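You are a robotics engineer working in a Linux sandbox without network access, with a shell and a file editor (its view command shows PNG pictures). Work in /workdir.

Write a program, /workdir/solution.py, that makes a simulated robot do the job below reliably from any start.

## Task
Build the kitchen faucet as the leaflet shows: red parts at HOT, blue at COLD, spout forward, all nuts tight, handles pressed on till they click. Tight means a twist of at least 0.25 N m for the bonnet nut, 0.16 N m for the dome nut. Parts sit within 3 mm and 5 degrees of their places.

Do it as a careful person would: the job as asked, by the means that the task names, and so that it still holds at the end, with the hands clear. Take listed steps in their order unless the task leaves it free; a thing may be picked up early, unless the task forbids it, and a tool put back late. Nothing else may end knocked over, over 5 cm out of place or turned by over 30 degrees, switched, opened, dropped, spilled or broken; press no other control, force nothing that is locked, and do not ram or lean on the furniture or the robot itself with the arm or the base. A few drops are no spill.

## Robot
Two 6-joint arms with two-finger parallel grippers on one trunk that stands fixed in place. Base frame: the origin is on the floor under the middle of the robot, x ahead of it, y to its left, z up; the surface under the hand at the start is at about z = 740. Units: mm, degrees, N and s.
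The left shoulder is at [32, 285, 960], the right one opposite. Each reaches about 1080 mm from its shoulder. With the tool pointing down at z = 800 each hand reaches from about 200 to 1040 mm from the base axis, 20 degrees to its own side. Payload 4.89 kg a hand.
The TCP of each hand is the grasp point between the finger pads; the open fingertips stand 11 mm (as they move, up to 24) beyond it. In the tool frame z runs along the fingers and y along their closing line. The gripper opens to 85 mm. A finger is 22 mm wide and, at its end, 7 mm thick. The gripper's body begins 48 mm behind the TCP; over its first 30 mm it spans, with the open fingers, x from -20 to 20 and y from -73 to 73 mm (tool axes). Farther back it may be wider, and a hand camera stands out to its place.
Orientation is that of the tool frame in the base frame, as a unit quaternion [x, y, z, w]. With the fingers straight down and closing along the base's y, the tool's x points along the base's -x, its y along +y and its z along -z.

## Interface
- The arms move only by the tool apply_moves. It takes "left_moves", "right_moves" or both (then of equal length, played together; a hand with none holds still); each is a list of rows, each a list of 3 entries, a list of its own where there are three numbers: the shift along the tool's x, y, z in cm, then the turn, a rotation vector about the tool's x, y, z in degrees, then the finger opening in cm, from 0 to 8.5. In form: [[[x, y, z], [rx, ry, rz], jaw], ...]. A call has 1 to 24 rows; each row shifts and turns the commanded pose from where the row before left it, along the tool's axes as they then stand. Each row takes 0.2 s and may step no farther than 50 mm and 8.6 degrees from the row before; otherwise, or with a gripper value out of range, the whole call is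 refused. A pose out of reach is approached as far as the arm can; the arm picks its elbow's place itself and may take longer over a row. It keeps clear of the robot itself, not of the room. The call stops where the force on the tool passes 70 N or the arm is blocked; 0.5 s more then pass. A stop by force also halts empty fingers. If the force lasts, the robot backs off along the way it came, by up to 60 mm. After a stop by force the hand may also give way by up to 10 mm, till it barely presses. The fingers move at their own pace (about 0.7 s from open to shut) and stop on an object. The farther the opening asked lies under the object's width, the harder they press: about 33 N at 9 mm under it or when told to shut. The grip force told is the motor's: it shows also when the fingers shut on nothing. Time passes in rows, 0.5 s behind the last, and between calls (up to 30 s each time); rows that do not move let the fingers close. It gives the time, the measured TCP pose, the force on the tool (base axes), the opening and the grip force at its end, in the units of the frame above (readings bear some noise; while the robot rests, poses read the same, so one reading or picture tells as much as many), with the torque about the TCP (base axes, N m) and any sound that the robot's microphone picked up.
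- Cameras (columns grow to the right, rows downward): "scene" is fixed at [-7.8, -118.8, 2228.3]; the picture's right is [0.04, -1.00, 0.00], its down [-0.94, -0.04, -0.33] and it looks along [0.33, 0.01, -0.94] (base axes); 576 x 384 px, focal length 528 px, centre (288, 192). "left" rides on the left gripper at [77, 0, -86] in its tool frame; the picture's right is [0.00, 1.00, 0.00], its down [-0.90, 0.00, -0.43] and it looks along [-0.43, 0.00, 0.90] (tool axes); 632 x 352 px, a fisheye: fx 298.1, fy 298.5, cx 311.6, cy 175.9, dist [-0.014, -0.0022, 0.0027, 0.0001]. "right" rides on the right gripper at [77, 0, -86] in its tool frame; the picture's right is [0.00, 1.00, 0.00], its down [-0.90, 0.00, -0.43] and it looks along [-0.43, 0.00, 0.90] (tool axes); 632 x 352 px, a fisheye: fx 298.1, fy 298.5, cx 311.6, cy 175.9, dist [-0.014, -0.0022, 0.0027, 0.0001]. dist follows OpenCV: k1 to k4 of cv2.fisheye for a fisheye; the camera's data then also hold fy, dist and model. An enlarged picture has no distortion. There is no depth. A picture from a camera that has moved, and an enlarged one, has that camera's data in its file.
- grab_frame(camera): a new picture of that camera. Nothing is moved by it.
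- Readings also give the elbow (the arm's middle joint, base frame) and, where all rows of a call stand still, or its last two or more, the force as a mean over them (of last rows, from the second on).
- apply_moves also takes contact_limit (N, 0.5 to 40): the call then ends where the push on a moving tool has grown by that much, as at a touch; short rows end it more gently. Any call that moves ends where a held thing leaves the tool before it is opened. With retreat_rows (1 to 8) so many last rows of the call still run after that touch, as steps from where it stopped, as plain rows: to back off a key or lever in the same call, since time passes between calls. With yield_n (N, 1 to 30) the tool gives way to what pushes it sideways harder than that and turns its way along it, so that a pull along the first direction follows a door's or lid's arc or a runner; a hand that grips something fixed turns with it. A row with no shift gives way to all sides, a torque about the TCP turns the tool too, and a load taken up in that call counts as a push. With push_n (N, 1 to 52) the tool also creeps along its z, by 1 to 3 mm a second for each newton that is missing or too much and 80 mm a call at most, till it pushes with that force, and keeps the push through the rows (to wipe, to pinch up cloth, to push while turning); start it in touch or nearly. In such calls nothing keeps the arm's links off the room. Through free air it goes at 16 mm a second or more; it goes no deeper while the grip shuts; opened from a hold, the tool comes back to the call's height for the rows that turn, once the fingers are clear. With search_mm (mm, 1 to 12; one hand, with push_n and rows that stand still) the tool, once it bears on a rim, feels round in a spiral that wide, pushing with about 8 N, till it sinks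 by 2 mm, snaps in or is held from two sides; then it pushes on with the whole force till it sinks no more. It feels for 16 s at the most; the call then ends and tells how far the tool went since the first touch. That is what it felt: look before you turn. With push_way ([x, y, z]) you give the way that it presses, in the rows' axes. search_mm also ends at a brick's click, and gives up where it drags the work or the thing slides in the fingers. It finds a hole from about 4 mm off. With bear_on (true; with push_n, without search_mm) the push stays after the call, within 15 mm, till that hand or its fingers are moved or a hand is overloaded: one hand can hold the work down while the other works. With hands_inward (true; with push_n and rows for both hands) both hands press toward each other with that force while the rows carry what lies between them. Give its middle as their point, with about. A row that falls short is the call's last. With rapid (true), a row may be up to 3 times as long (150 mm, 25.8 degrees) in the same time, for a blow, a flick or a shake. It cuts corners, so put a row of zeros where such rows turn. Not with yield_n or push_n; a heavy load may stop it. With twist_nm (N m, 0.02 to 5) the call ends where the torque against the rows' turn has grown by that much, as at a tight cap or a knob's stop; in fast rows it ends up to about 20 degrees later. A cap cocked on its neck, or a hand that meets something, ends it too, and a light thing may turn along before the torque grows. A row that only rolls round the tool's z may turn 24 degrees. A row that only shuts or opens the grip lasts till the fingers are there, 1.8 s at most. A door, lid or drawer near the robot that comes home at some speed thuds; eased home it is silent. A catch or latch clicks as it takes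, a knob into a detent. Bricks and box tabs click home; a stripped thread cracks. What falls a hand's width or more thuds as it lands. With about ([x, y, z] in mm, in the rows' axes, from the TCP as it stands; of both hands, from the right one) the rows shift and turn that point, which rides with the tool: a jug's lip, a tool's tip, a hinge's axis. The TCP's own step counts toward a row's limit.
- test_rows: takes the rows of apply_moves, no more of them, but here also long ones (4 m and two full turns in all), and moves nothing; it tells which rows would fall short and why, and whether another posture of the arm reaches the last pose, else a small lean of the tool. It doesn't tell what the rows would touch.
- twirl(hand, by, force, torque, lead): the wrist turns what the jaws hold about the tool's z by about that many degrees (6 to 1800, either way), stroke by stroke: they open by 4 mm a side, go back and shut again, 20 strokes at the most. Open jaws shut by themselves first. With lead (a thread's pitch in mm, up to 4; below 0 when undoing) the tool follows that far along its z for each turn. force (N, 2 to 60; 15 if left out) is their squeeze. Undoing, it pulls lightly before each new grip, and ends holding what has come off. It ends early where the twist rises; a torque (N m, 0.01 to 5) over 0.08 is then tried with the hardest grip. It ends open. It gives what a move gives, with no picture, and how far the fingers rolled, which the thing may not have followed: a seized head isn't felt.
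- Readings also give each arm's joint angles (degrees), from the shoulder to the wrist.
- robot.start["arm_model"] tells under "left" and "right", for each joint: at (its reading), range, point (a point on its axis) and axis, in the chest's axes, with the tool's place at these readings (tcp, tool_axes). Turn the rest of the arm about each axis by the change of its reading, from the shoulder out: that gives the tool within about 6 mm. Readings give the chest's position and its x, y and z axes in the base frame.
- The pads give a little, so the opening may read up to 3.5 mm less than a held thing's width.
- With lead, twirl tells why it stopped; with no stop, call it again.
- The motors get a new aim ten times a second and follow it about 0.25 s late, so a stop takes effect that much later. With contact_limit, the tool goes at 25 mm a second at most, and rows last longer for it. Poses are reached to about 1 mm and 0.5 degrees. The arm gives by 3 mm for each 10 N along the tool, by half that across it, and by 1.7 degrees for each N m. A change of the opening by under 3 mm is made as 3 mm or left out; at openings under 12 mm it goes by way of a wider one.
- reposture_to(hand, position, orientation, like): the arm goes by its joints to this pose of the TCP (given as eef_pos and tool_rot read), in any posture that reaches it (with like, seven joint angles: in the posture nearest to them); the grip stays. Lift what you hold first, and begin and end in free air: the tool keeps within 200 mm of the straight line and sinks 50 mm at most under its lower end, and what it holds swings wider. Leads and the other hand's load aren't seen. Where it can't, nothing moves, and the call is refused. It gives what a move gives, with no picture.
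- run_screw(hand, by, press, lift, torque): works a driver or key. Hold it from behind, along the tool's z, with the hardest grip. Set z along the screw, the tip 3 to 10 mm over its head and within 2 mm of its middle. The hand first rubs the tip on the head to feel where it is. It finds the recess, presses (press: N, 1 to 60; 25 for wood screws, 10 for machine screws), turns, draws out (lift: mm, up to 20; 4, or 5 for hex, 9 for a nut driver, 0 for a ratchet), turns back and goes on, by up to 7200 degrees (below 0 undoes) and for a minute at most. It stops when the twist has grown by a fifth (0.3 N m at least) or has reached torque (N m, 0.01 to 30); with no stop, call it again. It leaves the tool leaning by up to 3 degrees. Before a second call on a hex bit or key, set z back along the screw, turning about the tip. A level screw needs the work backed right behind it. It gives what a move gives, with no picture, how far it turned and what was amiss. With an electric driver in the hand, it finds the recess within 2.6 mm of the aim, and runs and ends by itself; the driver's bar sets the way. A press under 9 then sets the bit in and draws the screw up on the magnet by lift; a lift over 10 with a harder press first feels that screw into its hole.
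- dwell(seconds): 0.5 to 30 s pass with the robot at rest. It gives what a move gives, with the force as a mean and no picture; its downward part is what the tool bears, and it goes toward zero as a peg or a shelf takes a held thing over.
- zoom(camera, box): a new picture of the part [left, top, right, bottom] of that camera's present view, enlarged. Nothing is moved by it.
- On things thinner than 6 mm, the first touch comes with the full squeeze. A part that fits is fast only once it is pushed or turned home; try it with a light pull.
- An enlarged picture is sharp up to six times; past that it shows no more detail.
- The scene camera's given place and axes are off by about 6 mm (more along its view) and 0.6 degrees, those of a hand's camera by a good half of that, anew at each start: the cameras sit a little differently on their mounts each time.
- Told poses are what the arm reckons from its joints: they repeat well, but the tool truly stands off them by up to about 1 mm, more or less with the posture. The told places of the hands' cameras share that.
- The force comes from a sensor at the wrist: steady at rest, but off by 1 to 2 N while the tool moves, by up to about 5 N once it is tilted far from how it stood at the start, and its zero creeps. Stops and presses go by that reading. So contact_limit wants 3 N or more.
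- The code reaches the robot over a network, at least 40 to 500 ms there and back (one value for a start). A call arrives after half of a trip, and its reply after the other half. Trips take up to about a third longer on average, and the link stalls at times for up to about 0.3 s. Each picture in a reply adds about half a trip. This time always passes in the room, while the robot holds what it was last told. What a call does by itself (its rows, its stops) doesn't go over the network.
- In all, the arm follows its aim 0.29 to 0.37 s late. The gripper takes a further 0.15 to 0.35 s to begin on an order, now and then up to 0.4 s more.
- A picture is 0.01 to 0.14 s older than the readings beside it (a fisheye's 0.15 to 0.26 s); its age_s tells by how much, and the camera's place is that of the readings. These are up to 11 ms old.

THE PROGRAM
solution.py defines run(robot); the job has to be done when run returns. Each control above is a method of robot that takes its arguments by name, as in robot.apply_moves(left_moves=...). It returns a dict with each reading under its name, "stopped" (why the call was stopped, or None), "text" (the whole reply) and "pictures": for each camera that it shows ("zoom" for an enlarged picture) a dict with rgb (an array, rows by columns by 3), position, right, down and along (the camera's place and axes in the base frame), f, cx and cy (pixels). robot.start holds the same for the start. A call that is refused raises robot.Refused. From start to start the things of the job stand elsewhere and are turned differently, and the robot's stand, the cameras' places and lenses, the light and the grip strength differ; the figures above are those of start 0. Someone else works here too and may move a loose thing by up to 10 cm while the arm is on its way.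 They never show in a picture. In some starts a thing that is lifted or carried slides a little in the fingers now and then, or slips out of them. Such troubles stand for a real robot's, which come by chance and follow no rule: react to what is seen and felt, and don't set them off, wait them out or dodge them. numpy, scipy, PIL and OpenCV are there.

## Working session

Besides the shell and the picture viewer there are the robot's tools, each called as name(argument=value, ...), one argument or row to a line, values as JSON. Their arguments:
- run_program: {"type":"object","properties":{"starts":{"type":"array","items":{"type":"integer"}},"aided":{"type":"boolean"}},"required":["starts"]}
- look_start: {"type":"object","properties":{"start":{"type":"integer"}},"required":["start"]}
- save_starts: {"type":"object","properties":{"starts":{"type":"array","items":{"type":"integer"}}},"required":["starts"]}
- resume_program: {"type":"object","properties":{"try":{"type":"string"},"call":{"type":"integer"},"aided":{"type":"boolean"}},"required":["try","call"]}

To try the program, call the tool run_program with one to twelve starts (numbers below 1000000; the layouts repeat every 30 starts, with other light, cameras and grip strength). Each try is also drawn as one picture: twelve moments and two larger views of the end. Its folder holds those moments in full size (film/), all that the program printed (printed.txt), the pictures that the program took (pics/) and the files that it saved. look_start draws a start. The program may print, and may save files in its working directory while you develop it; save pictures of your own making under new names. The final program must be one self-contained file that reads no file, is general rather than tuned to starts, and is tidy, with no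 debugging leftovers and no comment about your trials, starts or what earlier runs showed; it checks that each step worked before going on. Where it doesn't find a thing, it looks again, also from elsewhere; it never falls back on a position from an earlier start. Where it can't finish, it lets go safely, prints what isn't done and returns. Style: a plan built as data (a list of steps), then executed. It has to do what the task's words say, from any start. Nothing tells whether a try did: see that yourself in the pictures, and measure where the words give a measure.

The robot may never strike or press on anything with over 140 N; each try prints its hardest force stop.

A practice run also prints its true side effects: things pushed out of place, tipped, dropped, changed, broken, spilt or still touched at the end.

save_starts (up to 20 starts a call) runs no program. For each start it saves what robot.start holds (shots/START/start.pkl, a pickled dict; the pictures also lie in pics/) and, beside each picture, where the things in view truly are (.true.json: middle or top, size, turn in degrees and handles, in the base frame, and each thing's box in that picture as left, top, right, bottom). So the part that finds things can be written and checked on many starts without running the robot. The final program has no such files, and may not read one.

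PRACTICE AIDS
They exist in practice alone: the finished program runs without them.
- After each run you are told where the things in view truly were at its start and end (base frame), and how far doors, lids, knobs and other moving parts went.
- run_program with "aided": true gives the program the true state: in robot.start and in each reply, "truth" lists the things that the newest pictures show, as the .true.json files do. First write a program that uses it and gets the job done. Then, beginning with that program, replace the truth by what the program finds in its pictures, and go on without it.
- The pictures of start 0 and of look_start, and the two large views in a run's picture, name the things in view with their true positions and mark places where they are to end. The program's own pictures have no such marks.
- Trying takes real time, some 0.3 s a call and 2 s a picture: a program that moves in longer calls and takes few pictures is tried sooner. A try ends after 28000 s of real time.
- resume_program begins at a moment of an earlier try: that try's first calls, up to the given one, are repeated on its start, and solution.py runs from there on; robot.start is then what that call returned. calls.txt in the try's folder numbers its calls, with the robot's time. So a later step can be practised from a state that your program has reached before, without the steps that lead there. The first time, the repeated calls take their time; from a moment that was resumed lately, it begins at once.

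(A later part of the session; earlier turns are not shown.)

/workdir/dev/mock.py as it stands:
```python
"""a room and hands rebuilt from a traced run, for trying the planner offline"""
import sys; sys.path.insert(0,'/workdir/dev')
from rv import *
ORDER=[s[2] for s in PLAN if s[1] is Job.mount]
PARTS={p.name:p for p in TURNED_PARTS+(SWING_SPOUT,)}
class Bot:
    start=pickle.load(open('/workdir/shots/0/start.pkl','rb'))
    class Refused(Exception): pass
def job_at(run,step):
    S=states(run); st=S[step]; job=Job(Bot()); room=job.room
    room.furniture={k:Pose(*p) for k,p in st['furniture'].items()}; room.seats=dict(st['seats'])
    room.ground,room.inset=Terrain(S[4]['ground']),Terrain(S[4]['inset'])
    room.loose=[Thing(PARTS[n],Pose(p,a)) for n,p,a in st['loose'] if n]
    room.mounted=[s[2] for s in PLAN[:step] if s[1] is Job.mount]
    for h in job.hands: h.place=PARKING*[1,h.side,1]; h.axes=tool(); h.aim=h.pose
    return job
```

View /tmp/ends.png

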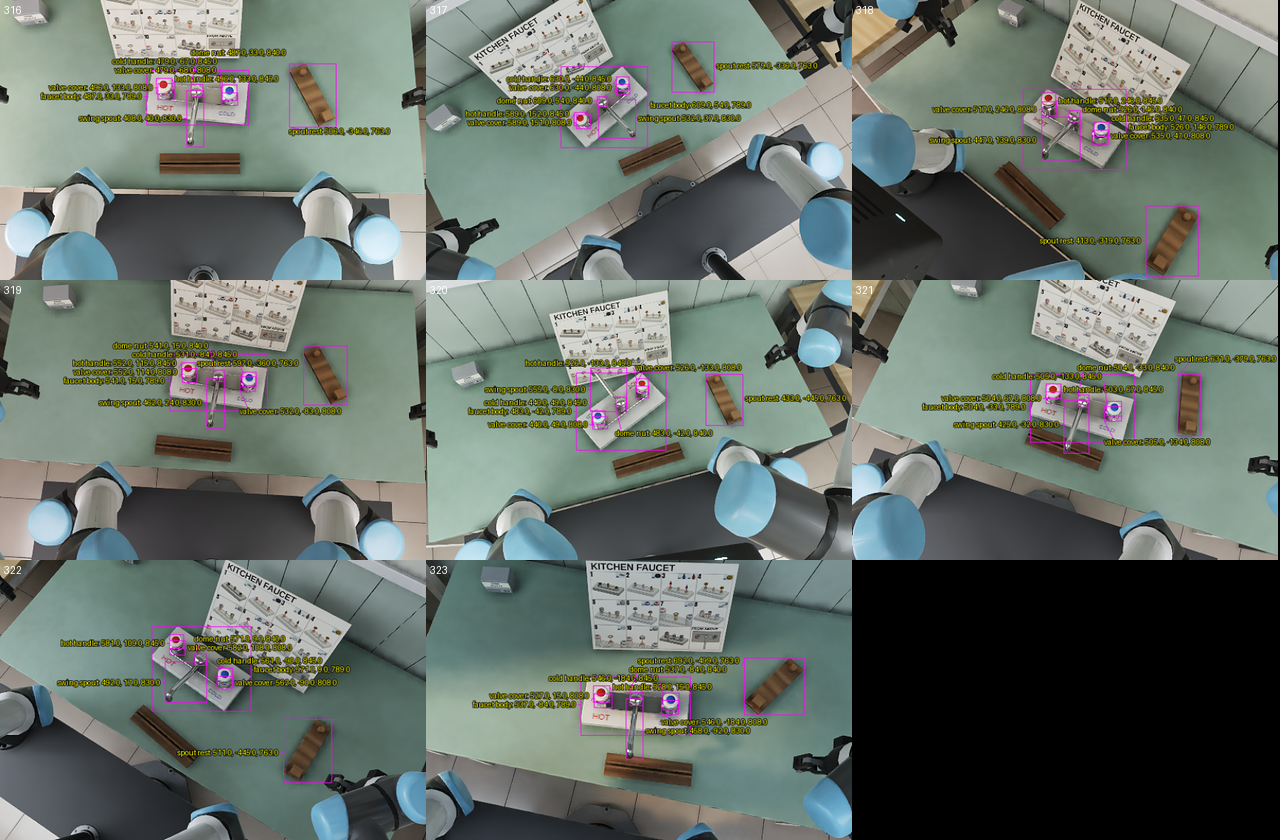

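run_program(
  starts=[324,325,326,327,328,329,306,309],
)

```text
start 324: the program ran to its end; ended at 2500 s after 1520 calls; force stops 0; side effects: none; picture: runs/042_start324/film.png
truly, at the start (base frame, mm): faucet body middle [536.0, 110.0, 789.0], turned -87.0 degrees; seat washer middle [389.0, 269.0, 743.0], turned -29.0 degrees; hot cartridge middle [556.0, -121.0, 763.0], turned 114.0 degrees; valve cover middle [544.0, 354.0, 758.0], turned 9.0 degrees; seat washer middle [328.0, -95.0, 758.0], turned -43.0 degrees; cold cartridge middle [456.0, 523.0, 763.0], turned 65.0 degrees; valve cover middle [438.0, -139.0, 758.0], turned -168.0 degrees; slip ring middle [323.0, 140.0, 757.0], turned -86.0 degrees; swing spout middle [535.0, -300.0, 762.0], turned -18.0 degrees; slip ring middle [328.0, 70.0, 757.0], turned -86.0 degrees; bonnet nut middle [470.0, 338.0, 747.0], turned 165.0 degrees; hot handle middle [291.0, -267.0, 753.0], turned -110.0 degrees; bonnet nut middle [344.0, -90.0, 747.0], turned -133.0 degrees; cold handle middle [304.0, 315.0, 753.0], turned -16.0 degrees; dome nut middle [438.0, 462.0, 751.0], turned 28.0 degrees; spout rest middle [528.0, -285.0, 763.0], turned -101.0 degrees
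truly, at the end (base frame, mm): faucet body middle [536.0, 110.0, 789.0], turned -87.0 degrees; seat washer middle [532.0, 210.0, 797.0], turned -43.0 degrees; hot cartridge middle [556.0, -121.0, 763.0], turned 114.0 degrees; valve cover middle [544.0, 354.0, 758.0], turned 9.0 degrees; seat washer middle [328.0, -95.0, 758.0], turned -43.0 degrees; cold cartridge middle [456.0, 523.0, 763.0], turned 65.0 degrees; valve cover middle [438.0, -139.0, 758.0], turned -168.0 degrees; slip ring middle [323.0, 140.0, 757.0], turned -86.0 degrees; swing spout middle [535.0, -300.0, 762.0], turned -18.0 degrees; slip ring middle [328.0, 72.0, 757.0], turned -86.0 degrees; bonnet nut middle [470.0, 338.0, 747.0], turned 165.0 degrees; hot handle middle [291.0, -267.0, 753.0], turned -110.0 degrees; bonnet nut middle [344.0, -90.0, 747.0], turned -133.0 degrees; cold handle middle [304.0, 315.0, 753.0], turned -16.0 degrees; dome nut middle [438.0, 462.0, 751.0], turned 28.0 degrees; spout rest middle [528.0, -285.0, 763.0], turned -101.0 degrees
mount the seat washer at COLD: the seat washer is no longer where it was seen
mount the seat washer at COLD: no hand gets to the seat washer
mount the seat washer at COLD: the seat washer is no longer where it was seen
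mount the seat washer at COLD: the seat washer is no longer where it was seen
mount the seat washer at COLD: the fingers do not hold the seat washer
mount the seat washer at COLD: the seat washer is no longer where it was seen
mount the seat washer at COLD: the seat washer is no longer where it was seen
mount the seat washer at COLD: the seat washer is no longer where it was seen
mount the seat washer at COLD: no hand gets to the seat washer
Not done: mount the seat washer at COLD; mount the hot cartridge at HOT; mount the cold cartridge at COLD; mount the bonnet nut at HOT; tighten the bonnet nut at HOT; mount the bonnet nut at COLD; tighten the bonnet nut at COLD; mount the valve cover at HOT; mount the valve cover at COLD; mount the hot handle at HOT; press the hot handle at HOT; mount the cold handle at COLD; press the cold handle at COLD; mount the slip ring at POST; clear the way for the spout; mount the swing spout at POST; mount the slip ring at POST; mount the dome nut at POST; tighten the dome nut at POST; aim the spout forward; try that the dome nut has stayed tight; see that the spout has stayed forward

start 325: the program ran to its end; ended at 1640 s after 783 calls; force stops 0; side effects: none; picture: runs/042_start325/film.png
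truly, at the start (base frame, mm): faucet body middle [705.0, -82.0, 789.0], turned -95.0 degrees; seat washer middle [617.0, 196.0, 743.0], turned -32.0 degrees; hot cartridge middle [480.0, -431.0, 763.0], turned -5.0 degrees; valve cover middle [632.0, 345.0, 758.0], turned -147.0 degrees; seat washer middle [499.0, -247.0, 743.0], turned -126.0 degrees; cold cartridge middle [534.0, -47.0, 763.0], turned 4.0 degrees; valve cover middle [651.0, -299.0, 758.0], turned 11.0 degrees; slip ring middle [438.0, 5.0, 757.0], turned -85.0 degrees; swing spout middle [816.0, -511.0, 755.0], turned 42.0 degrees; slip ring middle [444.0, -65.0, 757.0], turned -85.0 degrees; bonnet nut middle [685.0, 168.0, 747.0], turned -138.0 degrees; hot handle middle [465.0, -361.0, 753.0], turned 17.0 degrees; bonnet nut middle [580.0, -295.0, 747.0], turned 93.0 degrees; cold handle middle [542.0, 167.0, 753.0], turned 176.0 degrees; dome nut middle [746.0, 198.0, 751.0], turned -3.0 degrees; spout rest middle [691.0, -525.0, 763.0], turned -72.0 degrees
truly, at the end (base frame, mm): faucet body middle [705.0, -82.0, 789.0], turned -95.0 degrees; seat washer middle [715.0, 18.0, 797.0], turned -38.0 degrees; hot cartridge middle [714.0, 17.0, 823.0], turned 35.0 degrees; valve cover middle [715.0, 17.0, 808.0], turned -168.0 degrees; seat washer middle [696.0, -181.0, 797.0], turned -123.0 degrees; cold cartridge middle [696.0, -181.0, 823.0], turned -17.0 degrees; valve cover middle [696.0, -181.0, 808.0], turned -100.0 degrees; slip ring middle [706.0, -82.0, 827.0], turned -128.0 degrees; swing spout middle [626.0, -74.0, 830.0], turned -96.0 degrees; slip ring middle [706.0, -82.0, 792.0], turned -90.0 degrees; bonnet nut middle [714.0, 18.0, 812.0], turned -148.0 degrees; hot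 handle middle [714.0, 17.0, 845.0], turned 57.0 degrees; bonnet nut middle [696.0, -181.0, 812.0], turned 93.0 degrees; cold handle middle [696.0, -181.0, 845.0], turned 156.0 degrees; dome nut middle [705.0, -82.0, 840.0], turned -23.0 degrees; spout rest middle [691.0, -525.0, 763.0], turned -72.0 degrees
mount the slip ring at POST: the fingers do not hold the slip ring
The faucet is built.

start 326: the program ran to its end; ended at 1526 s after 781 calls; force stops 0; side effects: none; picture: runs/042_start326/film.png
truly, at the start (base frame, mm): faucet body middle [774.0, 79.0, 789.0], turned -85.0 degrees; seat washer middle [630.0, 245.0, 743.0], turned 58.0 degrees; hot cartridge middle [572.0, -149.0, 763.0], turned 119.0 degrees; valve cover middle [830.0, 436.0, 758.0], turned -104.0 degrees; seat washer middle [800.0, -151.0, 743.0], turned -68.0 degrees; cold cartridge middle [640.0, 424.0, 763.0], turned -67.0 degrees; valve cover middle [631.0, -334.0, 758.0], turned -32.0 degrees; slip ring middle [557.0, 55.0, 757.0], turned -96.0 degrees; swing spout middle [813.0, -335.0, 781.0], turned -158.0 degrees; slip ring middle [550.0, -15.0, 757.0], turned -96.0 degrees; bonnet nut middle [634.0, 328.0, 747.0], turned -74.0 degrees; hot handle middle [667.0, -228.0, 753.0], turned -110.0 degrees; bonnet nut middle [740.0, -138.0, 747.0], turned -108.0 degrees; cold handle middle [640.0, 503.0, 753.0], turned 157.0 degrees; dome nut middle [796.0, 560.0, 751.0], turned 109.0 degrees
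truly, at the end (base frame, mm): faucet body middle [774.0, 79.0, 789.0], turned -85.0 degrees; seat washer middle [766.0, 180.0, 797.0], turned 44.0 degrees; hot cartridge middle [766.0, 178.0, 823.0], turned 154.0 degrees; valve cover middle [767.0, 178.0, 808.0], turned -130.0 degrees; seat washer middle [782.0, -20.0, 797.0], turned -75.0 degrees; cold cartridge middle [782.0, -20.0, 823.0], turned -106.0 degrees; valve cover middle [782.0, -20.0, 808.0], turned -12.0 degrees; slip ring middle [774.0, 79.0, 792.0], turned -86.0 degrees; swing spout middle [694.0, 74.0, 830.0], turned -86.0 degrees; slip ring middle [774.0, 79.0, 827.0], turned -86.0 degrees; bonnet nut middle [765.0, 179.0, 812.0], turned -97.0 degrees; hot handle middle [766.0, 178.0, 845.0], turned -76.0 degrees; bonnet nut middle [782.0, -20.0, 812.0], turned -114.0 degrees; cold handle middle [782.0, -20.0, 845.0], turned 117.0 degrees; dome nut middle [774.0, 79.0, 840.0], turned 67.0 degrees
mount the seat washer at COLD: the fingers do not hold the seat washer
The faucet is built.

start 327: the program ran to its end; ended at 1557 s after 856 calls; force stops 0; side effects: none; picture: runs/042_start327/film.png
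truly, at the start (base frame, mm): faucet body middle [564.0, 45.0, 789.0], turned -99.0 degrees; seat washer middle [275.0, 0.0, 743.0], turned 167.0 degrees; hot cartridge middle [268.0, -338.0, 763.0], turned -82.0 degrees; valve cover middle [462.0, 268.0, 758.0], turned 16.0 degrees; seat washer middle [407.0, -379.0, 743.0], turned -59.0 degrees; cold cartridge middle [429.0, 5.0, 763.0], turned 26.0 degrees; valve cover middle [625.0, -199.0, 758.0], turned 85.0 degrees; slip ring middle [335.0, -33.0, 757.0], turned -90.0 degrees; swing spout middle [520.0, -489.0, 767.0], turned 140.0 degrees; slip ring middle [335.0, -103.0, 757.0], turned -90.0 degrees; bonnet nut middle [415.0, 76.0, 747.0], turned 167.0 degrees; hot handle middle [359.0, -498.0, 753.0], turned 83.0 degrees; bonnet nut middle [466.0, -162.0, 747.0], turned -6.0 degrees; cold handle middle [345.0, 264.0, 753.0], turned 54.0 degrees; dome nut middle [396.0, 187.0, 751.0], turned -35.0 degrees; spout rest middle [546.0, -464.0, 763.0], turned -115.0 degrees
truly, at the end (base frame, mm): faucet body middle [564.0, 45.0, 789.0], turned -99.0 degrees; seat washer middle [579.0, 145.0, 797.0], turned 156.0 degrees; hot cartridge middle [579.0, 145.0, 823.0], turned -32.0 degrees; valve cover middle [579.0, 144.0, 808.0], turned -37.0 degrees; seat washer middle [550.0, -54.0, 797.0], turned -23.0 degrees; cold cartridge middle [549.0, -53.0, 823.0], turned 17.0 degrees; valve cover middle [549.0, -53.0, 808.0], turned 105.0 degrees; slip ring middle [565.0, 45.0, 792.0], turned -67.0 degrees; swing spout middle [485.0, 55.0, 830.0], turned -97.0 degrees; slip ring middle [564.0, 45.0, 827.0], turned -96.0 degrees; bonnet nut middle [579.0, 144.0, 812.0], turned 154.0 degrees; hot handle middle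 [579.0, 145.0, 845.0], turned 165.0 degrees; bonnet nut middle [549.0, -53.0, 812.0], turned -4.0 degrees; cold handle middle [549.0, -53.0, 845.0], turned 31.0 degrees; dome nut middle [564.0, 45.0, 840.0], turned -39.0 degrees; spout rest middle [545.0, -466.0, 763.0], turned -116.0 degrees
mount the hot handle at HOT: the hot handle slipped out of the right hand
mount the swing spout at POST: the swing spout slipped out of the right hand
The faucet is built.

start 328: the program ran to its end; ended at 1428 s after 750 calls; force stops 0; side effects: none; picture: runs/042_start328/film.png
truly, at the start (base frame, mm): faucet body middle [613.0, 57.0, 789.0], turned 92.0 degrees; seat washer middle [422.0, -241.0, 743.0], turned -143.0 degrees; hot cartridge middle [495.0, -46.0, 763.0], turned -18.0 degrees; valve cover middle [603.0, 301.0, 758.0], turned -118.0 degrees; seat washer middle [430.0, 47.0, 743.0], turned -72.0 degrees; cold cartridge middle [527.0, 271.0, 763.0], turned 83.0 degrees; valve cover middle [345.0, -270.0, 758.0], turned -150.0 degrees; slip ring middle [354.0, 26.0, 757.0], turned -93.0 degrees; swing spout middle [567.0, -265.0, 766.0], turned 6.0 degrees; slip ring middle [350.0, -43.0, 757.0], turned -93.0 degrees; bonnet nut middle [442.0, 215.0, 747.0], turned -62.0 degrees; hot handle middle [414.0, -421.0, 753.0], turned 168.0 degrees; bonnet nut middle [449.0, -275.0, 747.0], turned -104.0 degrees; cold handle middle [363.0, 306.0, 753.0], turned 55.0 degrees; dome nut middle [628.0, 429.0, 751.0], turned -136.0 degrees; spout rest middle [630.0, -287.0, 763.0], turned -78.0 degrees
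truly, at the end (base frame, mm): faucet body middle [613.0, 57.0, 789.0], turned 92.0 degrees; seat washer middle [609.0, 157.0, 797.0], turned -103.0 degrees; hot cartridge middle [617.0, -43.0, 823.0], turned -17.0 degrees; valve cover middle [617.0, -43.0, 808.0], turned -145.0 degrees; seat washer middle [617.0, -43.0, 797.0], turned -92.0 degrees; cold cartridge middle [609.0, 157.0, 823.0], turned 69.0 degrees; valve cover middle [609.0, 157.0, 808.0], turned 164.0 degrees; slip ring middle [612.0, 57.0, 792.0], turned -81.0 degrees; swing spout middle [692.0, 60.0, 830.0], turned 92.0 degrees; slip ring middle [613.0, 57.0, 827.0], turned -117.0 degrees; bonnet nut middle [609.0, 157.0, 812.0], turned -67.0 degrees; hot handle middle [617.0, -43.0, 845.0], turned -142.0 degrees; bonnet nut middle [617.0, -43.0, 812.0], turned -95.0 degrees; cold handle middle [609.0, 157.0, 845.0], turned 43.0 degrees; dome nut middle [613.0, 57.0, 840.0], turned -173.0 degrees
mount the valve cover at COLD: the valve cover is no longer where it was seen
The faucet is built.

start 329: the program ran to its end; ended at 1321 s after 713 calls; force stops 0; side effects: none; picture: runs/042_start329/film.png
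truly, at the start (base frame, mm): faucet body middle [483.0, -73.0, 789.0], turned -85.0 degrees; seat washer middle [290.0, -48.0, 749.0], turned 3.0 degrees; hot cartridge middle [304.0, -435.0, 763.0], turned 78.0 degrees; valve cover middle [326.0, 338.0, 758.0], turned -170.0 degrees; seat washer middle [298.0, -260.0, 743.0], turned -33.0 degrees; cold cartridge middle [476.0, 148.0, 763.0], turned 55.0 degrees; valve cover middle [634.0, -316.0, 758.0], turned 165.0 degrees; slip ring middle [320.0, -79.0, 757.0], turned -87.0 degrees; swing spout middle [505.0, -533.0, 766.0], turned 120.0 degrees; slip ring middle [323.0, -149.0, 757.0], turned -87.0 degrees; bonnet nut middle [440.0, 240.0, 747.0], turned 156.0 degrees; hot handle middle [230.0, -272.0, 753.0], turned -80.0 degrees; bonnet nut middle [339.0, -321.0, 747.0], turned 54.0 degrees; cold handle middle [284.0, 258.0, 753.0], turned 78.0 degrees; dome nut middle [583.0, 266.0, 751.0], turned -37.0 degrees; leaflet middle [753.0, 26.0, 873.0], turned -86.0 degrees
truly, at the end (base frame, mm): faucet body middle [483.0, -72.0, 789.0], turned -85.0 degrees; seat washer middle [475.0, 27.0, 797.0], turned 2.0 degrees; hot cartridge middle [475.0, 27.0, 823.0], turned 159.0 degrees; valve cover middle [475.0, 28.0, 808.0], turned 180.0 degrees; seat washer middle [491.0, -172.0, 797.0], turned -33.0 degrees; cold cartridge middle [491.0, -173.0, 823.0], turned 29.0 degrees; valve cover middle [491.0, -172.0, 808.0], turned -147.0 degrees; slip ring middle [484.0, -73.0, 792.0], turned -86.0 degrees; swing spout middle [404.0, -79.0, 830.0], turned -86.0 degrees; slip ring middle [483.0, -73.0, 827.0], turned -115.0 degrees; bonnet nut middle [475.0, 27.0, 812.0], turned 124.0 degrees; hot handle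 middle [475.0, 27.0, 845.0], turned -55.0 degrees; bonnet nut middle [491.0, -172.0, 812.0], turned 64.0 degrees; cold handle middle [491.0, -173.0, 845.0], turned 38.0 degrees; dome nut middle [483.0, -72.0, 840.0], turned -78.0 degrees; spout rest middle [457.0, -480.0, 763.0], turned -65.0 degrees
The faucet is built.

start 306: the program ran to its end; ended at 1996 s after 1047 calls; force stops 0; side effects: none; picture: runs/042_start306/film.png
truly, at the start (base frame, mm): faucet body middle [735.0, 8.0, 789.0], turned -103.0 degrees; seat washer middle [529.0, -228.0, 743.0], turned -119.0 degrees; hot cartridge middle [842.0, -244.0, 763.0], turned -159.0 degrees; valve cover middle [710.0, 394.0, 758.0], turned 119.0 degrees; seat washer middle [752.0, -247.0, 743.0], turned -22.0 degrees; cold cartridge middle [544.0, 192.0, 763.0], turned -95.0 degrees; valve cover middle [766.0, -488.0, 758.0], turned 77.0 degrees; slip ring middle [555.0, 3.0, 757.0], turned -87.0 degrees; swing spout middle [859.0, -312.0, 755.0], turned 168.0 degrees; slip ring middle [559.0, -67.0, 757.0], turned -87.0 degrees; bonnet nut middle [701.0, 225.0, 747.0], turned -77.0 degrees; hot handle middle [606.0, -382.0, 753.0], turned -112.0 degrees; bonnet nut middle [603.0, -285.0, 747.0], turned -125.0 degrees; cold handle middle [602.0, 320.0, 753.0], turned -86.0 degrees; dome nut middle [777.0, 321.0, 751.0], turned -24.0 degrees; spout rest middle [805.0, -379.0, 763.0], turned -83.0 degrees
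truly, at the end (base frame, mm): faucet body middle [735.0, 8.0, 789.0], turned -103.0 degrees; seat washer middle [759.0, 106.0, 797.0], turned -66.0 degrees; hot cartridge middle [758.0, 106.0, 823.0], turned -97.0 degrees; valve cover middle [758.0, 105.0, 808.0], turned 91.0 degrees; seat washer middle [712.0, -89.0, 797.0], turned 2.0 degrees; cold cartridge middle [712.0, -89.0, 823.0], turned -108.0 degrees; valve cover middle [712.0, -88.0, 808.0], turned -41.0 degrees; slip ring middle [736.0, 8.0, 792.0], turned -86.0 degrees; swing spout middle [658.0, 27.0, 830.0], turned -104.0 degrees; slip ring middle [735.0, 8.0, 827.0], turned -104.0 degrees; bonnet nut middle [758.0, 106.0, 812.0], turned -102.0 degrees; hot handle middle [758.0, 106.0, 845.0], turned -64.0 degrees; bonnet nut middle [713.0, -89.0, 812.0], turned -122.0 degrees; cold handle middle [712.0, -89.0, 845.0], turned -114.0 degrees; dome nut middle [735.0, 8.0, 840.0], turned -51.0 degrees
mount the seat washer at HOT: the seat washer slipped out of the right hand
mount the hot cartridge at HOT: the hot cartridge slipped out of the right hand
mount the swing spout at POST: the swing spout slipped out of the right hand
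mount the swing spout at POST: the swing spout slipped out of the right hand
The faucet is built.

start 309: the program ran to its end; ended at 1446 s after 748 calls; force stops 0; side effects: none; picture: runs/042_start309/film.png
truly, at the start (base frame, mm): faucet body middle [474.0, 16.0, 789.0], turned -92.0 degrees; seat washer middle [490.0, 333.0, 743.0], turned -170.0 degrees; hot cartridge middle [345.0, -60.0, 763.0], turned -168.0 degrees; valve cover middle [535.0, 243.0, 758.0], turned -124.0 degrees; seat washer middle [481.0, -187.0, 743.0], turned 8.0 degrees; cold cartridge middle [299.0, 374.0, 763.0], turned -105.0 degrees; valve cover middle [545.0, -279.0, 758.0], turned 65.0 degrees; slip ring middle [270.0, 142.0, 757.0], turned -90.0 degrees; swing spout middle [406.0, -370.0, 755.0], turned 137.0 degrees; slip ring middle [269.0, 72.0, 757.0], turned -90.0 degrees; bonnet nut middle [407.0, 289.0, 747.0], turned -112.0 degrees; hot handle middle [289.0, -245.0, 753.0], turned -83.0 degrees; bonnet nut middle [394.0, -217.0, 747.0], turned 150.0 degrees; cold handle middle [251.0, 309.0, 753.0], turned -119.0 degrees; dome nut middle [342.0, 454.0, 751.0], turned 163.0 degrees; leaflet middle [730.0, 72.0, 873.0], turned -86.0 degrees
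truly, at the end (base frame, mm): faucet body middle [474.0, 16.0, 789.0], turned -92.0 degrees; seat washer middle [478.0, 115.0, 797.0], turned 158.0 degrees; hot cartridge middle [478.0, 115.0, 823.0], turned -156.0 degrees; valve cover middle [478.0, 115.0, 808.0], turned -142.0 degrees; seat washer middle [470.0, -84.0, 797.0], turned 31.0 degrees; cold cartridge middle [470.0, -84.0, 823.0], turned -167.0 degrees; valve cover middle [470.0, -84.0, 808.0], turned 168.0 degrees; slip ring middle [473.0, 15.0, 827.0], turned -122.0 degrees; swing spout middle [394.0, 19.0, 830.0], turned -92.0 degrees; slip ring middle [475.0, 15.0, 792.0], turned -75.0 degrees; bonnet nut middle [478.0, 116.0, 812.0], turned -140.0 degrees; hot handle middle [478.0, 115.0, 845.0], turned -54.0 degrees; bonnet nut middle [470.0, -84.0, 812.0], turned 154.0 degrees; cold handle middle [470.0, -84.0, 845.0], turned -152.0 degrees; dome nut middle [474.0, 16.0, 840.0], turned 101.0 degrees; spout rest middle [475.0, -410.0, 763.0], turned -80.0 degrees
The faucet is built.
```

```bash
cd /workdir; md5sum solution.py; ls runs/042_start324 runs/042_start324/pics | head -40; ls runs/042_start324/pics | wc -l; cat dev/cv.py | head -80
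```

```text
3559995a656b071958583995fda45a95  solution.py
runs/042_start324:
calls.txt
film
film.png
pics
printed.txt
solution.py

runs/042_start324/pics:
000_left.json
000_left.png
000_right.json
000_right.png
000_scene.json
000_scene.png
005_zoom.json
005_zoom.png
008_zoom.json
008_zoom.png
012_zoom.json
012_zoom.png
015_zoom.json
015_zoom.png
019_zoom.json
019_zoom.png
022_zoom.json
022_zoom.png
027_zoom.json
027_zoom.png
031_zoom.json
031_zoom.png
034_zoom.json
034_zoom.png
038_zoom.json
038_zoom.png
041_zoom.json
041_zoom.png
045_zoom.json
045_zoom.png
050_zoom.json
938
"""views and a room from a clean run's pictures"""
import sys; sys.path.insert(0,'/workdir/dev')
from mock import *
np.set_printoptions(precision=1,suppress=True,linewidth=200)
def raw(run,k,mount=np.zeros(6),opening=85.0):
    p=files(run)[k]; d=json.load(open(p+'.json')); d['rgb']=np.array(Image.open(p+'.png').convert('RGB'))
    return View(d,opening,mount)
def mounts(run):
    room=Room(); room.read_furniture(Chart([raw(run,k) for k in range(12)])); body=room.furniture['body']
    places={w:body.apply(p) for w,p in LETTERS.items()}; out=[]
    for first,side in ((12,1),(21,-1)):
        near,far=sorted(places,key=lambda w:gap(places[w],[32,285*side])); S=[]
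        for k,w in enumerate([*places,*places,far,far,near,near,near]):
            v=raw(run,first+k); px=letters(v,w,places[w],heading(body.axes[:,0]))
            if px is not None: S.append((v,w,px))
        out.append(solve_mount(S))
    return out
def job_from(run,first,step,M):
    job=Job(Bot()); job.room.mounted=[]
    C=Chart([raw(run,first+k,M[k//6]) for k in range(12)])
    job.room.read_furniture(C); job.room.mounted=[s[2] for s in PLAN[:step] if s[1] is Job.mount]; job.room.read_parts(C)
    for h,m in zip(job.hands,M): h.place=PARKING*[1,h.side,1]; h.axes=tool(); h.aim=h.pose; h.mount=m
    return job
```

View /workdir/runs/042_start324/film.png

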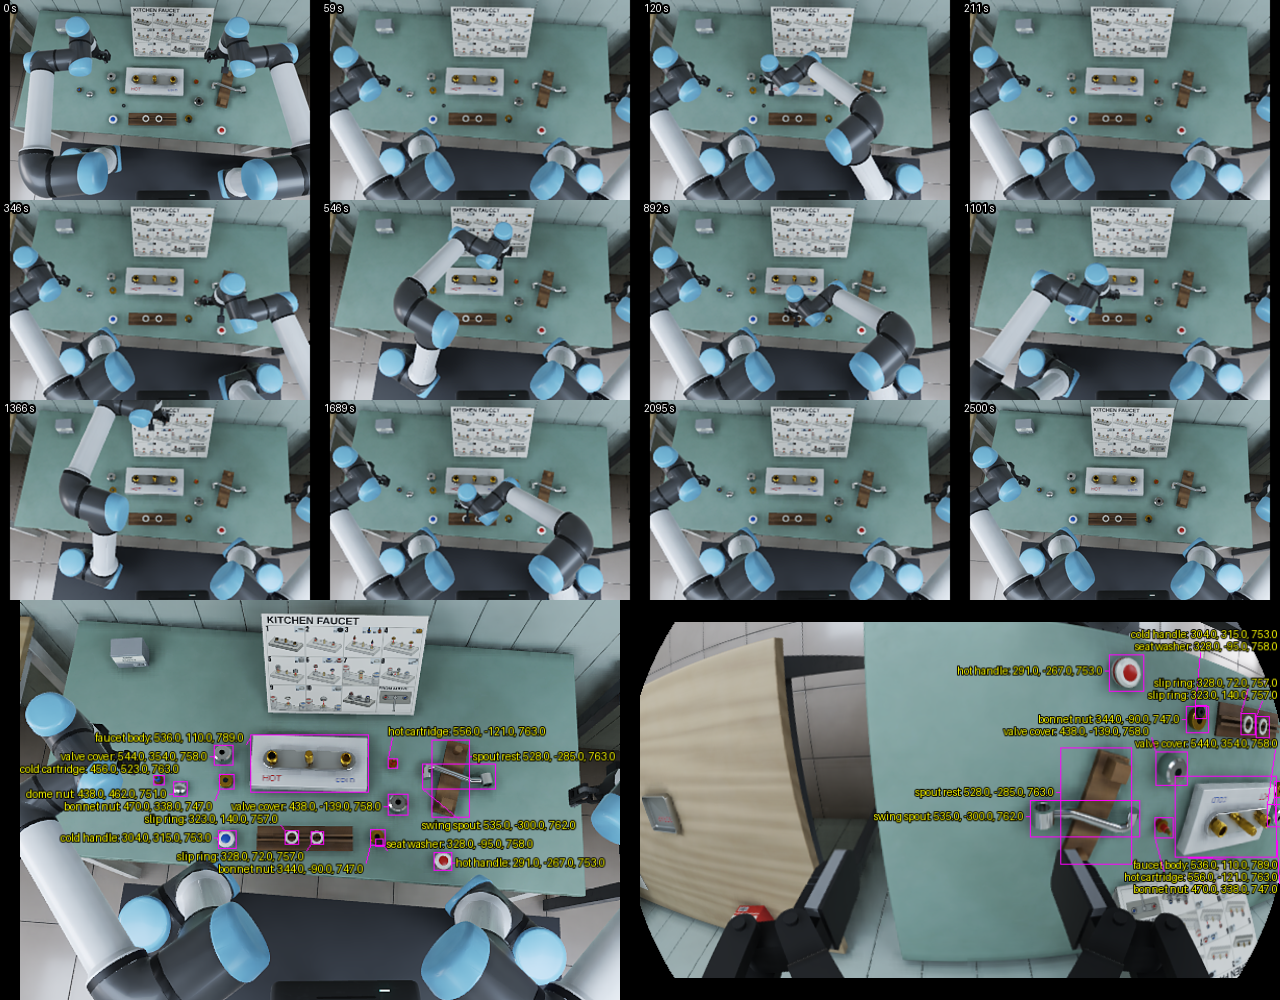

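```bash
cd /workdir; cat dev/src/50_job.py
```

```text
# ---------------------------------------------------------------- the job

STATIONS = np.array([(380, 430), (580, 430), (780, 430), (780, 140), (580, 140), (380, 140)], float)
NUDGES = 0.7 * np.array([(0, 0, 0), (0, 0, 0), (1, 0, 0), (-1, 0, 0), (0, 1, 0), (0, -1, 0),
                         (1.4, 1.4, 0), (-1.4, -1.4, 0), (1.4, -1.4, 0), (-1.4, 1.4, 0)])


class Job:
    """The actions that the plan's steps name; each raises Setback unless it has seen that it worked."""

    def __init__(self, robot):
        self.robot = robot
        self.hands = [Hand(robot, "left"), Hand(robot, "right")]
        self.room = Room()
        self.pilot = Pilot(self.room, self.hands)
        self.surveys, self.overview, self.hints = 0, [], []
        self.able, self.barred = self.hands, set()
        self.retrying = False

    # ---- looking

    def survey(self):
        """Looks over the whole table from above, each time from somewhat elsewhere."""
        shift = [45 * (np.cos(2.4 * self.surveys) - 1), 35 * np.sin(4.0 * self.surveys)]
        self.surveys += 1
        self.overview = []
        for hand in self.hands:
            for station in (STATIONS + shift) * [1, hand.side]:
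                if self.pilot.approach([Option(0, hand, Pose(at(station, PARKING[2]), tool()), (85.0,))]):
                    self.overview.append((hand, hand.look(at(station - [20, 0], TABLE), 330)))
        self.read_overview()

    def read_overview(self):
        for hand, view in self.overview:
            view.mount_at(hand.mount)
        chart = Chart([view for _, view in self.overview])
        self.room.read_furniture(chart)
        self.room.read_parts(chart)

    def calibrate(self, index):
        """Finds how a hand's camera sits on its mount, from the letters on the body seen from many sides."""
        hand, body = self.hands[index], self.room.furniture["body"]
        places = {word: body.apply(place) for word, place in LETTERS.items()}
        near, far = sorted(places, key=lambda word: gap(places[word], hand.base))
        middle, aside = (places[near] + places[far]) / 2, [0, 45 * hand.side, 0]
        sightings = []
        for place, z, yaw, words in ((middle + aside, 1000, -90, places), (middle - aside, 1000, 90, places),
                                     (places[far], 870, 90, [far]), (places[far], 850, 0, [far]),
                                     (places[near], 880, -90, [near]), (places[near], 850, 0, [near]),
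                                     (places[near], 880, 90, [near])):
            inward = unit(at(hand.base - place, 0))
            if self.pilot.approach([Option(shift / 10, hand, Pose(at(place + shift * inward, z), tool(yaw * hand.side)),
                                           (85.0,)) for shift in (0, 25, 50)]):
                for word in words:
                    view = hand.look(places[word], 48)
                    pixels = letters(view, word, places[word], heading(body.axes[:, 0]))
                    if pixels is not None:
                        sightings.append((view, word, pixels))
        hand.mount = solve_mount(sightings)

    def look(self, hand, point, radius):
        view = hand.look(point, radius)
        view.screens = self.room.fixtures_near(point)
        return view

    def close_views(self, point, radius, count=2):
        """Pictures that show a radius round a point, taken well apart; two at least."""
        height = max(165.0, 2.6 * radius, FLIGHT_LEVEL - CAMERA_PLACE[2] - point[2])
        views = []
        while len(views) < count:
            options = []
            for hand, spin, way, lift in itertools.product(self.hands, range(-180, 180, 30), (1, -1), (0, 40, 90)):
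                axes = tool(yaw_of(hand.axes) + spin)
                eye = point + axes @ np.array([0.25, 0.25 * way, -1.0]) * (height + lift)
                if all(gap(eye, view.place) > 0.4 * height for view in views):
                    options.append(Option(lift / 30, hand, Pose(eye - axes @ CAMERA_PLACE, axes), (85.0,)))
            option = self.reach(options, "a place to look from") if len(views) < 2 else self.pilot.approach(options)
            if not option:
                break
            views.append(self.look(option.hand, point, radius))
        return views

    def inspect(self, part, guess, reach, *props):
        """A loose part's pose within reach of a guess, maybe resting on props, and the pictures that show it."""
        shape, props = part.shape, list(props)
        views = self.close_views(guess.apply(shape.middle), shape.size + reach + 8, 3 if part is SWING_SPOUT else 2)
        pose = fit_pose(part, guess, views)
        if part is not SWING_SPOUT:
            pose.match *= self.room.bears(shape, pose, props)
            if pose.match < 0.85:
                others = search_poses(part, guess.apply(shape.middle), views, self.room.footing(props), reach)
                pose = best_of([pose] + [other for other in others
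                                         if other.match > pose.match + 0.04 and self.room.bears(shape, other, props)])
        return pose, views

    def candidates(self, part, near):
        """Things that may be a loose part of a kind, the likeliest first; in between it is looked for anew."""
        def known(kinds):
            return sorted((thing for thing in self.room.loose + self.hints if thing.part in kinds), key=lambda thing: (
                thing.part is not part, thing in self.hints, self.room.clear_of("body", thing.middle, 0),
                gap(thing.middle, near)))

        yield from known([part])[:1]
        self.survey()
        yield from known([part, None])
        for seat in self.room.seats if part is not SWING_SPOUT else ():
            pose, _ = self.inspect(part, self.room.on_seat(seat, DECK), 72.0)
            if pose.match > 0.4:
                yield Thing(part, pose)
        self.survey()
        yield from known([part, None, *TURNED_PARTS])

    def locate(self, part, near):
        """A loose part of a kind, seen closely."""
        for thing in self.candidates(part, near):
            searches = [[12.0]] if part is SWING_SPOUT else [[12.0], [45.0]]
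            if thing.part not in (None, part):
                searches.append([30.0, thing])
            with contextlib.suppress(Setback):
                for search in searches:
                    pose, views = self.inspect(part, thing.pose, *search)
                    if pose.sure and not self.room.is_fixture(Thing(part, pose)):
                        return self.note(Thing(part, pose), None if thing in search else thing), views
        raise Setback(f"no {part.name} is found")

    def note(self, thing, instead=None):
        """Enters a thing that was seen closely, in the place of what was thought to be there."""
        def stays(other):
            same = 12 if other.part not in (None, thing.part) else thing.shape.radius + 6
            return other is not instead and gap(other.middle, thing.pose.apply(thing.shape.skeleton)).min() > same

        self.hints = [hint for hint in self.hints if stays(hint)]
        self.room.loose = [other for other in self.room.loose if stays(other)] + [thing]
        return thing

    def sits(self, fitting, level):
        """Whether a part sits on its seat at a level; one that is seen there in another way is noted as loose."""
        part, core, goal = fitting.part, fitting.part.shape.core, self.room.on_seat(fitting.seat, level)
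        views = self.close_views(goal.apply(core.middle), core.size + 20)
        if part is SEAT_WASHER:
            if holds_washer(fit_fixture(self.room.peak_of(fitting.seat), views), views):
                return True
        else:
            for freedom in (SHIFT, FREE):
                pose = judged(part, seek(core, goal, views, 5, 2, freedom), views)
                place = at(pose.place, max(pose.place[2], DECK))  # its mirror image may draw a fit into the deck
                if pose.sure and np.all(np.abs(place - goal.place) < [4.5, 4.5, 2.4]) and pose.tilt < 6:
                    return True
        if fitting not in self.room.mounted:
            thing = Thing(part, self.inspect(part, goal, 30.0)[0])
            if thing.pose.match > (0.75 if part in (SLIP_RING, DOME_NUT) else 0.55) and not self.room.is_fixture(thing):
                self.note(thing)
        return False

    def watch(self, hand):
        """Looks at how the load sits in the fingers, and gives its pose."""
        part, shape, guess = hand.load, hand.load.shape, hand.load_pose
        views = [self.look(hand, guess.apply(shape.core.middle), shape.radius + 20)]
        if part is SWING_SPOUT:
            pose = seek(shape.core, guess, views, 6, 6, FREE, (2, 1.2, 0.8, 0.5, 0.35))
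            spins = itertools.product((0, -4, 4, -9, 9), (0, -4, 4, -9, 9), [0])
            other = best_of(refine(shape.core, guess, views, FREE) for guess in rocked(pose, UP * shape.height, spins))
            pose = other if other.match > pose.match + 0.03 else pose
        else:
            pose = refine(shape, guess, views)
            if pose.match < 0.6 or gap(pose.place, guess.place) > 0.8:
                rise, freedom = (0, LEVEL) if part is SEAT_WASHER else (6, FREE)
                slid = seek(shape, guess, views, 6, rise, freedom, (2, 1.2, 0.8, 0.5, 0.35))
                pose = slid if slid.match > pose.match + 0.08 else pose
        if pose.match < 0.42:
            raise Setback(f"the {part.name} has slid in the fingers")
        hand.held = hand.pose.relative(pose)
        return pose

    # ---- handling

    def reach(self, options, what, aside=None):
        option = self.pilot.approach(options, aside)
        if not option:
            raise Setback(f"no hand gets to {what}")
        return option

    def straddle(self, thing, views, options):
        """Brings a hand's fingers down on a thing after a last look; gives the option that was taken."""
        part, shape = thing.part, thing.shape
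        option = self.reach(options, f"the {part.name}", thing)
        hand, grip = option.hand, thing.pose.relative(option.pose)
        self.pilot.tried.append(option)
        middle = thing.pose.apply(shape.core.middle)
        view = self.look(hand, middle, min(shape.size + 15, 75))
        grazing = part is SWING_SPOUT and angle_between(view.place - middle, UP) > 65
        last = thing.pose if grazing else seek(shape, thing.pose, [view], 3 + 3 * shape.blur)
        if last.match < 0.45 - 0.1 * shape.blur or gap(last.place, thing.pose.place) > 2.5 + 3 * shape.blur:
            raise Setback(f"the {part.name} is no longer where it was seen")
        last = refine(shape, thing.pose, views + [view], SHIFT if thing.pose.tilt < 1 else FREE)
        thing.pose = settled(last) if part is SWING_SPOUT else last
        goal = thing.pose.carrying(grip).place
        for _ in range(3):
            hand.feel(goal - hand.aim.place, 6.0)
            if np.linalg.norm(goal - hand.place) < 1:
                break
        if np.linalg.norm(goal - hand.place) > 2:
            raise Setback(f"the fingers are stopped short of the {part.name}")
        return option

    def grasp(self, part, seat, near):
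        """Takes up a loose part, if it can be done in the grip and by a hand that suit its seat."""
        thing, views = self.locate(part, near)
        self.able = [hand for hand in self.hands if (hand, part, seat) not in self.barred and any(
            hand.strain(option.pose.place, option.pose.axes) < 20
            for option in self.seatings(hand, part, straight_grip(part), self.room.on_seat(seat, DECK + 20)))]
        self.able = self.able or self.hands
        options = []
        for cost, grip, width in grips(part):
            if thing.pose.axes[2] @ grip.axis < -0.63:
                pose, straight = thing.pose.carrying(grip), is_straight(part, grip)
                options += [Option(cost + (14 - spare) / 4 + (0 if straight and hand in self.able else 8), hand, pose,
                                   (width + spare, width), 40 * pose.axis) for hand in self.hands for spare in (14, 7)]
        option = self.straddle(thing, views, options)
        hand, width = option.hand, option.openings[-1]
        hand.set_jaw(0.0 if part is SWING_SPOUT else width - (4.0 if part is SEAT_WASHER else 5.5))
        if not (hand.gripping and -3.5 < hand.opening - width < 2):
            hand.set_jaw(width + 7)
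            raise Setback(f"the fingers do not hold the {part.name}")
        self.room.loose.remove(thing)
        view = self.look(hand, thing.pose.apply(part.shape.core.middle), part.shape.radius + 20)
        hand.load, hand.span = part, width
        hand.held = hand.pose.relative(seek(part.shape.core, thing.pose, [view], 2.5))
        return hand

    @staticmethod
    def seatings(hand, part, grip, goal, rise=0.0):
        """The options for a hand to bring a part that it holds in a grip to a goal on a seat."""
        spins = range(-24, 25, 6) if part is SWING_SPOUT else range(0, 360, 15)
        return [Option(abs(spin) / 4 if part is SWING_SPOUT else 0, hand,
                       Pose(goal.place, turn(UP * spin) @ goal.axes).carrying(grip), (part.width + 9,), -UP * rise)
                for spin in spins]

    def let_go(self, hand):
        hand.load = None
        hand.set_jaw(hand.span + 9)
        hand.shift(-RETREAT * hand.pose.axis)

    def set_down(self, hand):
        """Stands the load on a free spot, as upright as the grip allows, for a hand that can mount it."""
        part, shape, grip = hand.load, hand.load.shape, hand.held.inverse
        spots, clearance = self.room.free_spots(hand.place)
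        options = []
        for (cost, stance), yaw in itertools.product(stances(part, hand.held), range(0, 360, 20)):
            axes = turn(UP * yaw) @ stance
            resting = lying(shape, axes @ hand.held.axes, np.zeros(3))
            room = clearance.under(spots[:, None] + resting.apply(shape.skeleton)).min(1) - shape.radius
            again = resting.carrying(straight_grip(part)) if part is SWING_SPOUT else Pose(30 * UP, DOWNWARD)
            costs = (cost + 6 * ramp(room, 70, 30) + 99 * (room < 25) + gap(spots, hand.place) / 300
                     + np.min([other.strain(spots + again.place, again.axes) for other in self.able], 0))
            whole = costs + hand.strain(spots + resting.apply(grip.place) - RETREAT * axes[:, 2], axes)
            options += [Option(costs[k], hand, Pose(spots[k] + resting.apply(grip.place), axes),
                               (hand.span + 9,), -25 * UP) for k in np.argsort(whole)[:20] if costs[k] < 60]
        option = self.reach(options, f"a free spot for the {part.name}")
        hand.feel(option.runup - UP * (1 + 2 * shape.blur))
        pose = hand.load_pose
        if angle_between(pose.axis, UP) < 40 and part is not SWING_SPOUT:
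            pose = Pose(at(pose.apply(shape.middle), TABLE))
        self.note(Thing(part, pose))
        self.let_go(hand)

    def bring(self, fitting, entry):
        """Gives a hand that holds a part upright over its seat; it is set down and gripped anew if need be."""
        part, goal = fitting.part, self.room.on_seat(fitting.seat, fitting.release + 3)
        for _ in range(4):
            hand = self.grasp(part, fitting.seat, goal.apply([120, 0, 0]))
            if hand in self.able and is_straight(part, hand.held.inverse):
                if self.pilot.approach(self.seatings(hand, part, hand.held.inverse, goal, entry + 25 - goal.place[2])):
                    return hand
                self.barred.add((hand, part, fitting.seat))
            self.set_down(hand)
        raise Setback(f"the {part.name} is not gripped straight")

    def sight_seat(self, hand, fitting):
        """Looks past the load at its seat, and notes just where that is."""
        peak = self.room.peak_of(fitting.seat)
        shifts = [[0, 58, 0], [0, -58, 0]] + [[-37, 0, 0]] * (fitting.part is not SWING_SPOUT)
        self.reach([Option(abs(shift[1]) / 10, hand, Pose(hand.pose.apply(shift), hand.axes), (fitting.part.width,))
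                    for shift in shifts], "a view of the seat")
        view = self.look(hand, at(peak.middle, peak.top - 8), 34)
        view.screens.append(Thing(hand.load, hand.load_pose))
        pose = fit_fixture(peak, [view])
        if not pose.sure:
            raise Setback(f"the {fitting.seat} seat is not seen where it was")
        self.room.seats[fitting.seat] = pose.place

    def align(self, hand, place):
        """Holds the load upright with its foot at a place."""
        for count in range(4):
            pose = self.watch(hand) if count else hand.load_pose
            goal = Pose(place, swing(pose.axis, UP) @ pose.axes).carrying(hand.held.inverse)
            hand.follow([Pose(at(goal.place, max(goal.place[2], hand.place[2] - 12)), goal.axes), goal], 12.0)
            if count and gap(pose.place, place) < 1.0 and pose.tilt < 2:
                return

    def lower(self, hand, level):
        """Lets the load down till its foot is at a level or is stuck; tells whether it got there."""
        while True:
            before = hand.load_pose.place[2]
            hand.feel(UP * (level - before))
            now = self.watch(hand).place[2]
            if now < level + 2.5 or now > before - 1.5:
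                return now < level + 2.5

    # ---- the steps

    def mount(self, fitting):
        """Puts a part onto its seat."""
        part = fitting.part
        level = fitting.home if part in (SEAT_WASHER, SLIP_RING) else fitting.release
        if not (self.retrying and self.sits(fitting, level)):
            entry = self.room.peak_of(fitting.seat).top
            hand = self.bring(fitting, entry)
            self.sight_seat(hand, fitting)
            for nudge in NUDGES:
                self.align(hand, at(self.room.seats[fitting.seat], entry + 3) + nudge)
                if self.lower(hand, fitting.release):
                    break
                entry = min(entry, hand.load_pose.place[2])
                hand.shift(3 * UP)
            else:
                raise Setback(f"the {part.name} does not go onto its seat")
            self.note(Thing(part, hand.load_pose))
            self.let_go(hand)
            if not self.sits(fitting, level):
                raise Setback(f"the {part.name} does not sit right")
        self.room.mounted.append(fitting)
        self.room.loose = [thing for thing in self.room.loose if thing.part is not part
                           or self.room.missing(part) and gap(thing.middle, self.room.seats[fitting.seat]) > 20]

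    def work_on(self, fitting, grip, opening):
        """Brings a hand into a grip on a mounted part, turned in any way about its axis."""
        part = fitting.part
        guess = self.room.on_seat(fitting.seat, (fitting.release + fitting.home) / 2)
        views = self.close_views(guess.apply(part.shape.middle), part.shape.size + 20)
        thing = Thing(part, fit_pose(part, guess, views))
        if not thing.pose.sure:
            raise Setback(f"the {part.name} is not seen on its seat")
        thing.pose = Pose(thing.pose.place, match=thing.pose.match)
        return self.straddle(thing, views, [
            Option(0, hand, Pose(thing.pose.place, turn(UP * spin)).carrying(grip), (opening,), -30 * UP)
            for hand in self.hands for spin in range(0, 360, 15)]).hand

    def tighten(self, fitting, torque):
        """Runs a nut down till the twist has risen to a torque."""
        part = fitting.part
        hand = self.work_on(fitting, straight_grip(part), part.width + 12)
        for _ in range(3):
            reply = hand.read(self.robot.twirl(hand=hand.name, by=1800, force=20, torque=torque, lead=1.5))
            if tight := "torque asked" in (reply["stopped"] or ""):
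                break
        hand.jaw = hand.opening
        hand.shift(RETREAT * UP)
        if not (tight and self.sits(fitting, fitting.home)):
            raise Setback(f"the {part.name} is not tight")

    def press(self, fitting):
        """Presses a handle down with shut fingers till it clicks."""
        clicks = sum(hand.clicks for hand in self.hands)
        hand = self.work_on(fitting, gripping_at(UP * (HANDLE.height + 1), tool(), 0.0), 0.0)
        hand.feel(-6 * UP)
        for force in (22, 32, 42, 52):
            hand.play(hand.still(6), push_n=force)
            if clicked := sum(each.clicks for each in self.hands) > clicks:
                break
        hand.shift(RETREAT * UP)
        if not ((clicked or self.retrying) and self.sits(fitting, fitting.home)):
            raise Setback(f"the {fitting.part.name} has not clicked")

    def clear_way(self, spout):
        """Moves the parts aside that the spout would cover."""
        line = self.room.on_seat(spout.seat, spout.home).apply(SPOUT.skeleton)
        for part in (SLIP_RING, DOME_NUT):
            for _ in range(3):
                thing = self.locate(part, line[0])[0]
                if gap(thing.middle, line).min() > 60:
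                    break
                self.set_down(self.grasp(part, spout.seat, thing.middle))
            else:
                raise Setback(f"the {part.name} stays in the spout's way")

    def aim(self, spout):
        """Swings the spout forward by closing the fingers on it."""
        for tolerance in (1.0, 1.0, 1.2, 1.4, 1.6, 1.8, 2.0, 2.5):
            goal = self.room.on_seat(spout.seat, spout.home)
            pose = fit_swing(goal, self.close_views(goal.apply(SPOUT.middle), SPOUT.size + 20))
            if pose.match < 0.33:
                raise Setback("the spout is not seen on its post")
            error = heading(goal.local(pose.apply(tube_point(140))))
            if abs(error) < tolerance:
                return
            step = np.clip(error, -12, 12)
            goal.axes = turn(UP * (error - step)) @ goal.axes
            opening = float(round(32 + 4 * abs(step)))
            options = [Option(0, hand, goal.carrying(gripping_at(tube_point(100), tool(spin), 17.0, depth=16.0)),
                              (opening,), -50 * UP) for hand in self.hands for spin in (0, 180)]
            option = self.reach(options, "the spout")
            if option.hand.feel(option.runup, 6.0):
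                raise Setback("the fingers are stopped short of the spout")
            option.hand.set_jaw(16.0)
            option.hand.set_jaw(30.0)
            option.hand.shift(55 * UP)
        raise Setback("the spout does not stay forward")

    def free_hands(self):
        """Puts down what the hands hold, or notes where they lost it, and parks them."""
        for hand in self.hands:
            for _ in range(2):
                with contextlib.suppress(Setback):
                    hand.set_jaw(hand.jaw)
                    if hand.load:
                        self.set_down(hand)
            if hand.load:
                self.hints.append(Thing(hand.load, self.room.standing_at(hand.load_pose.place)))
                if hand.gripping:
                    hand.feel(UP * (TABLE - hand.load_pose.place[2]))
                self.let_go(hand)
            elif hand.place[2] < FLIGHT_LEVEL and hand.reaches([], ways_out(hand.aim)[1:3]):
                hand.shift(-RETREAT * hand.pose.axis)
        for hand in sorted(self.hands, key=lambda hand: hand.place[2]):
            self.pilot.park(hand)
```

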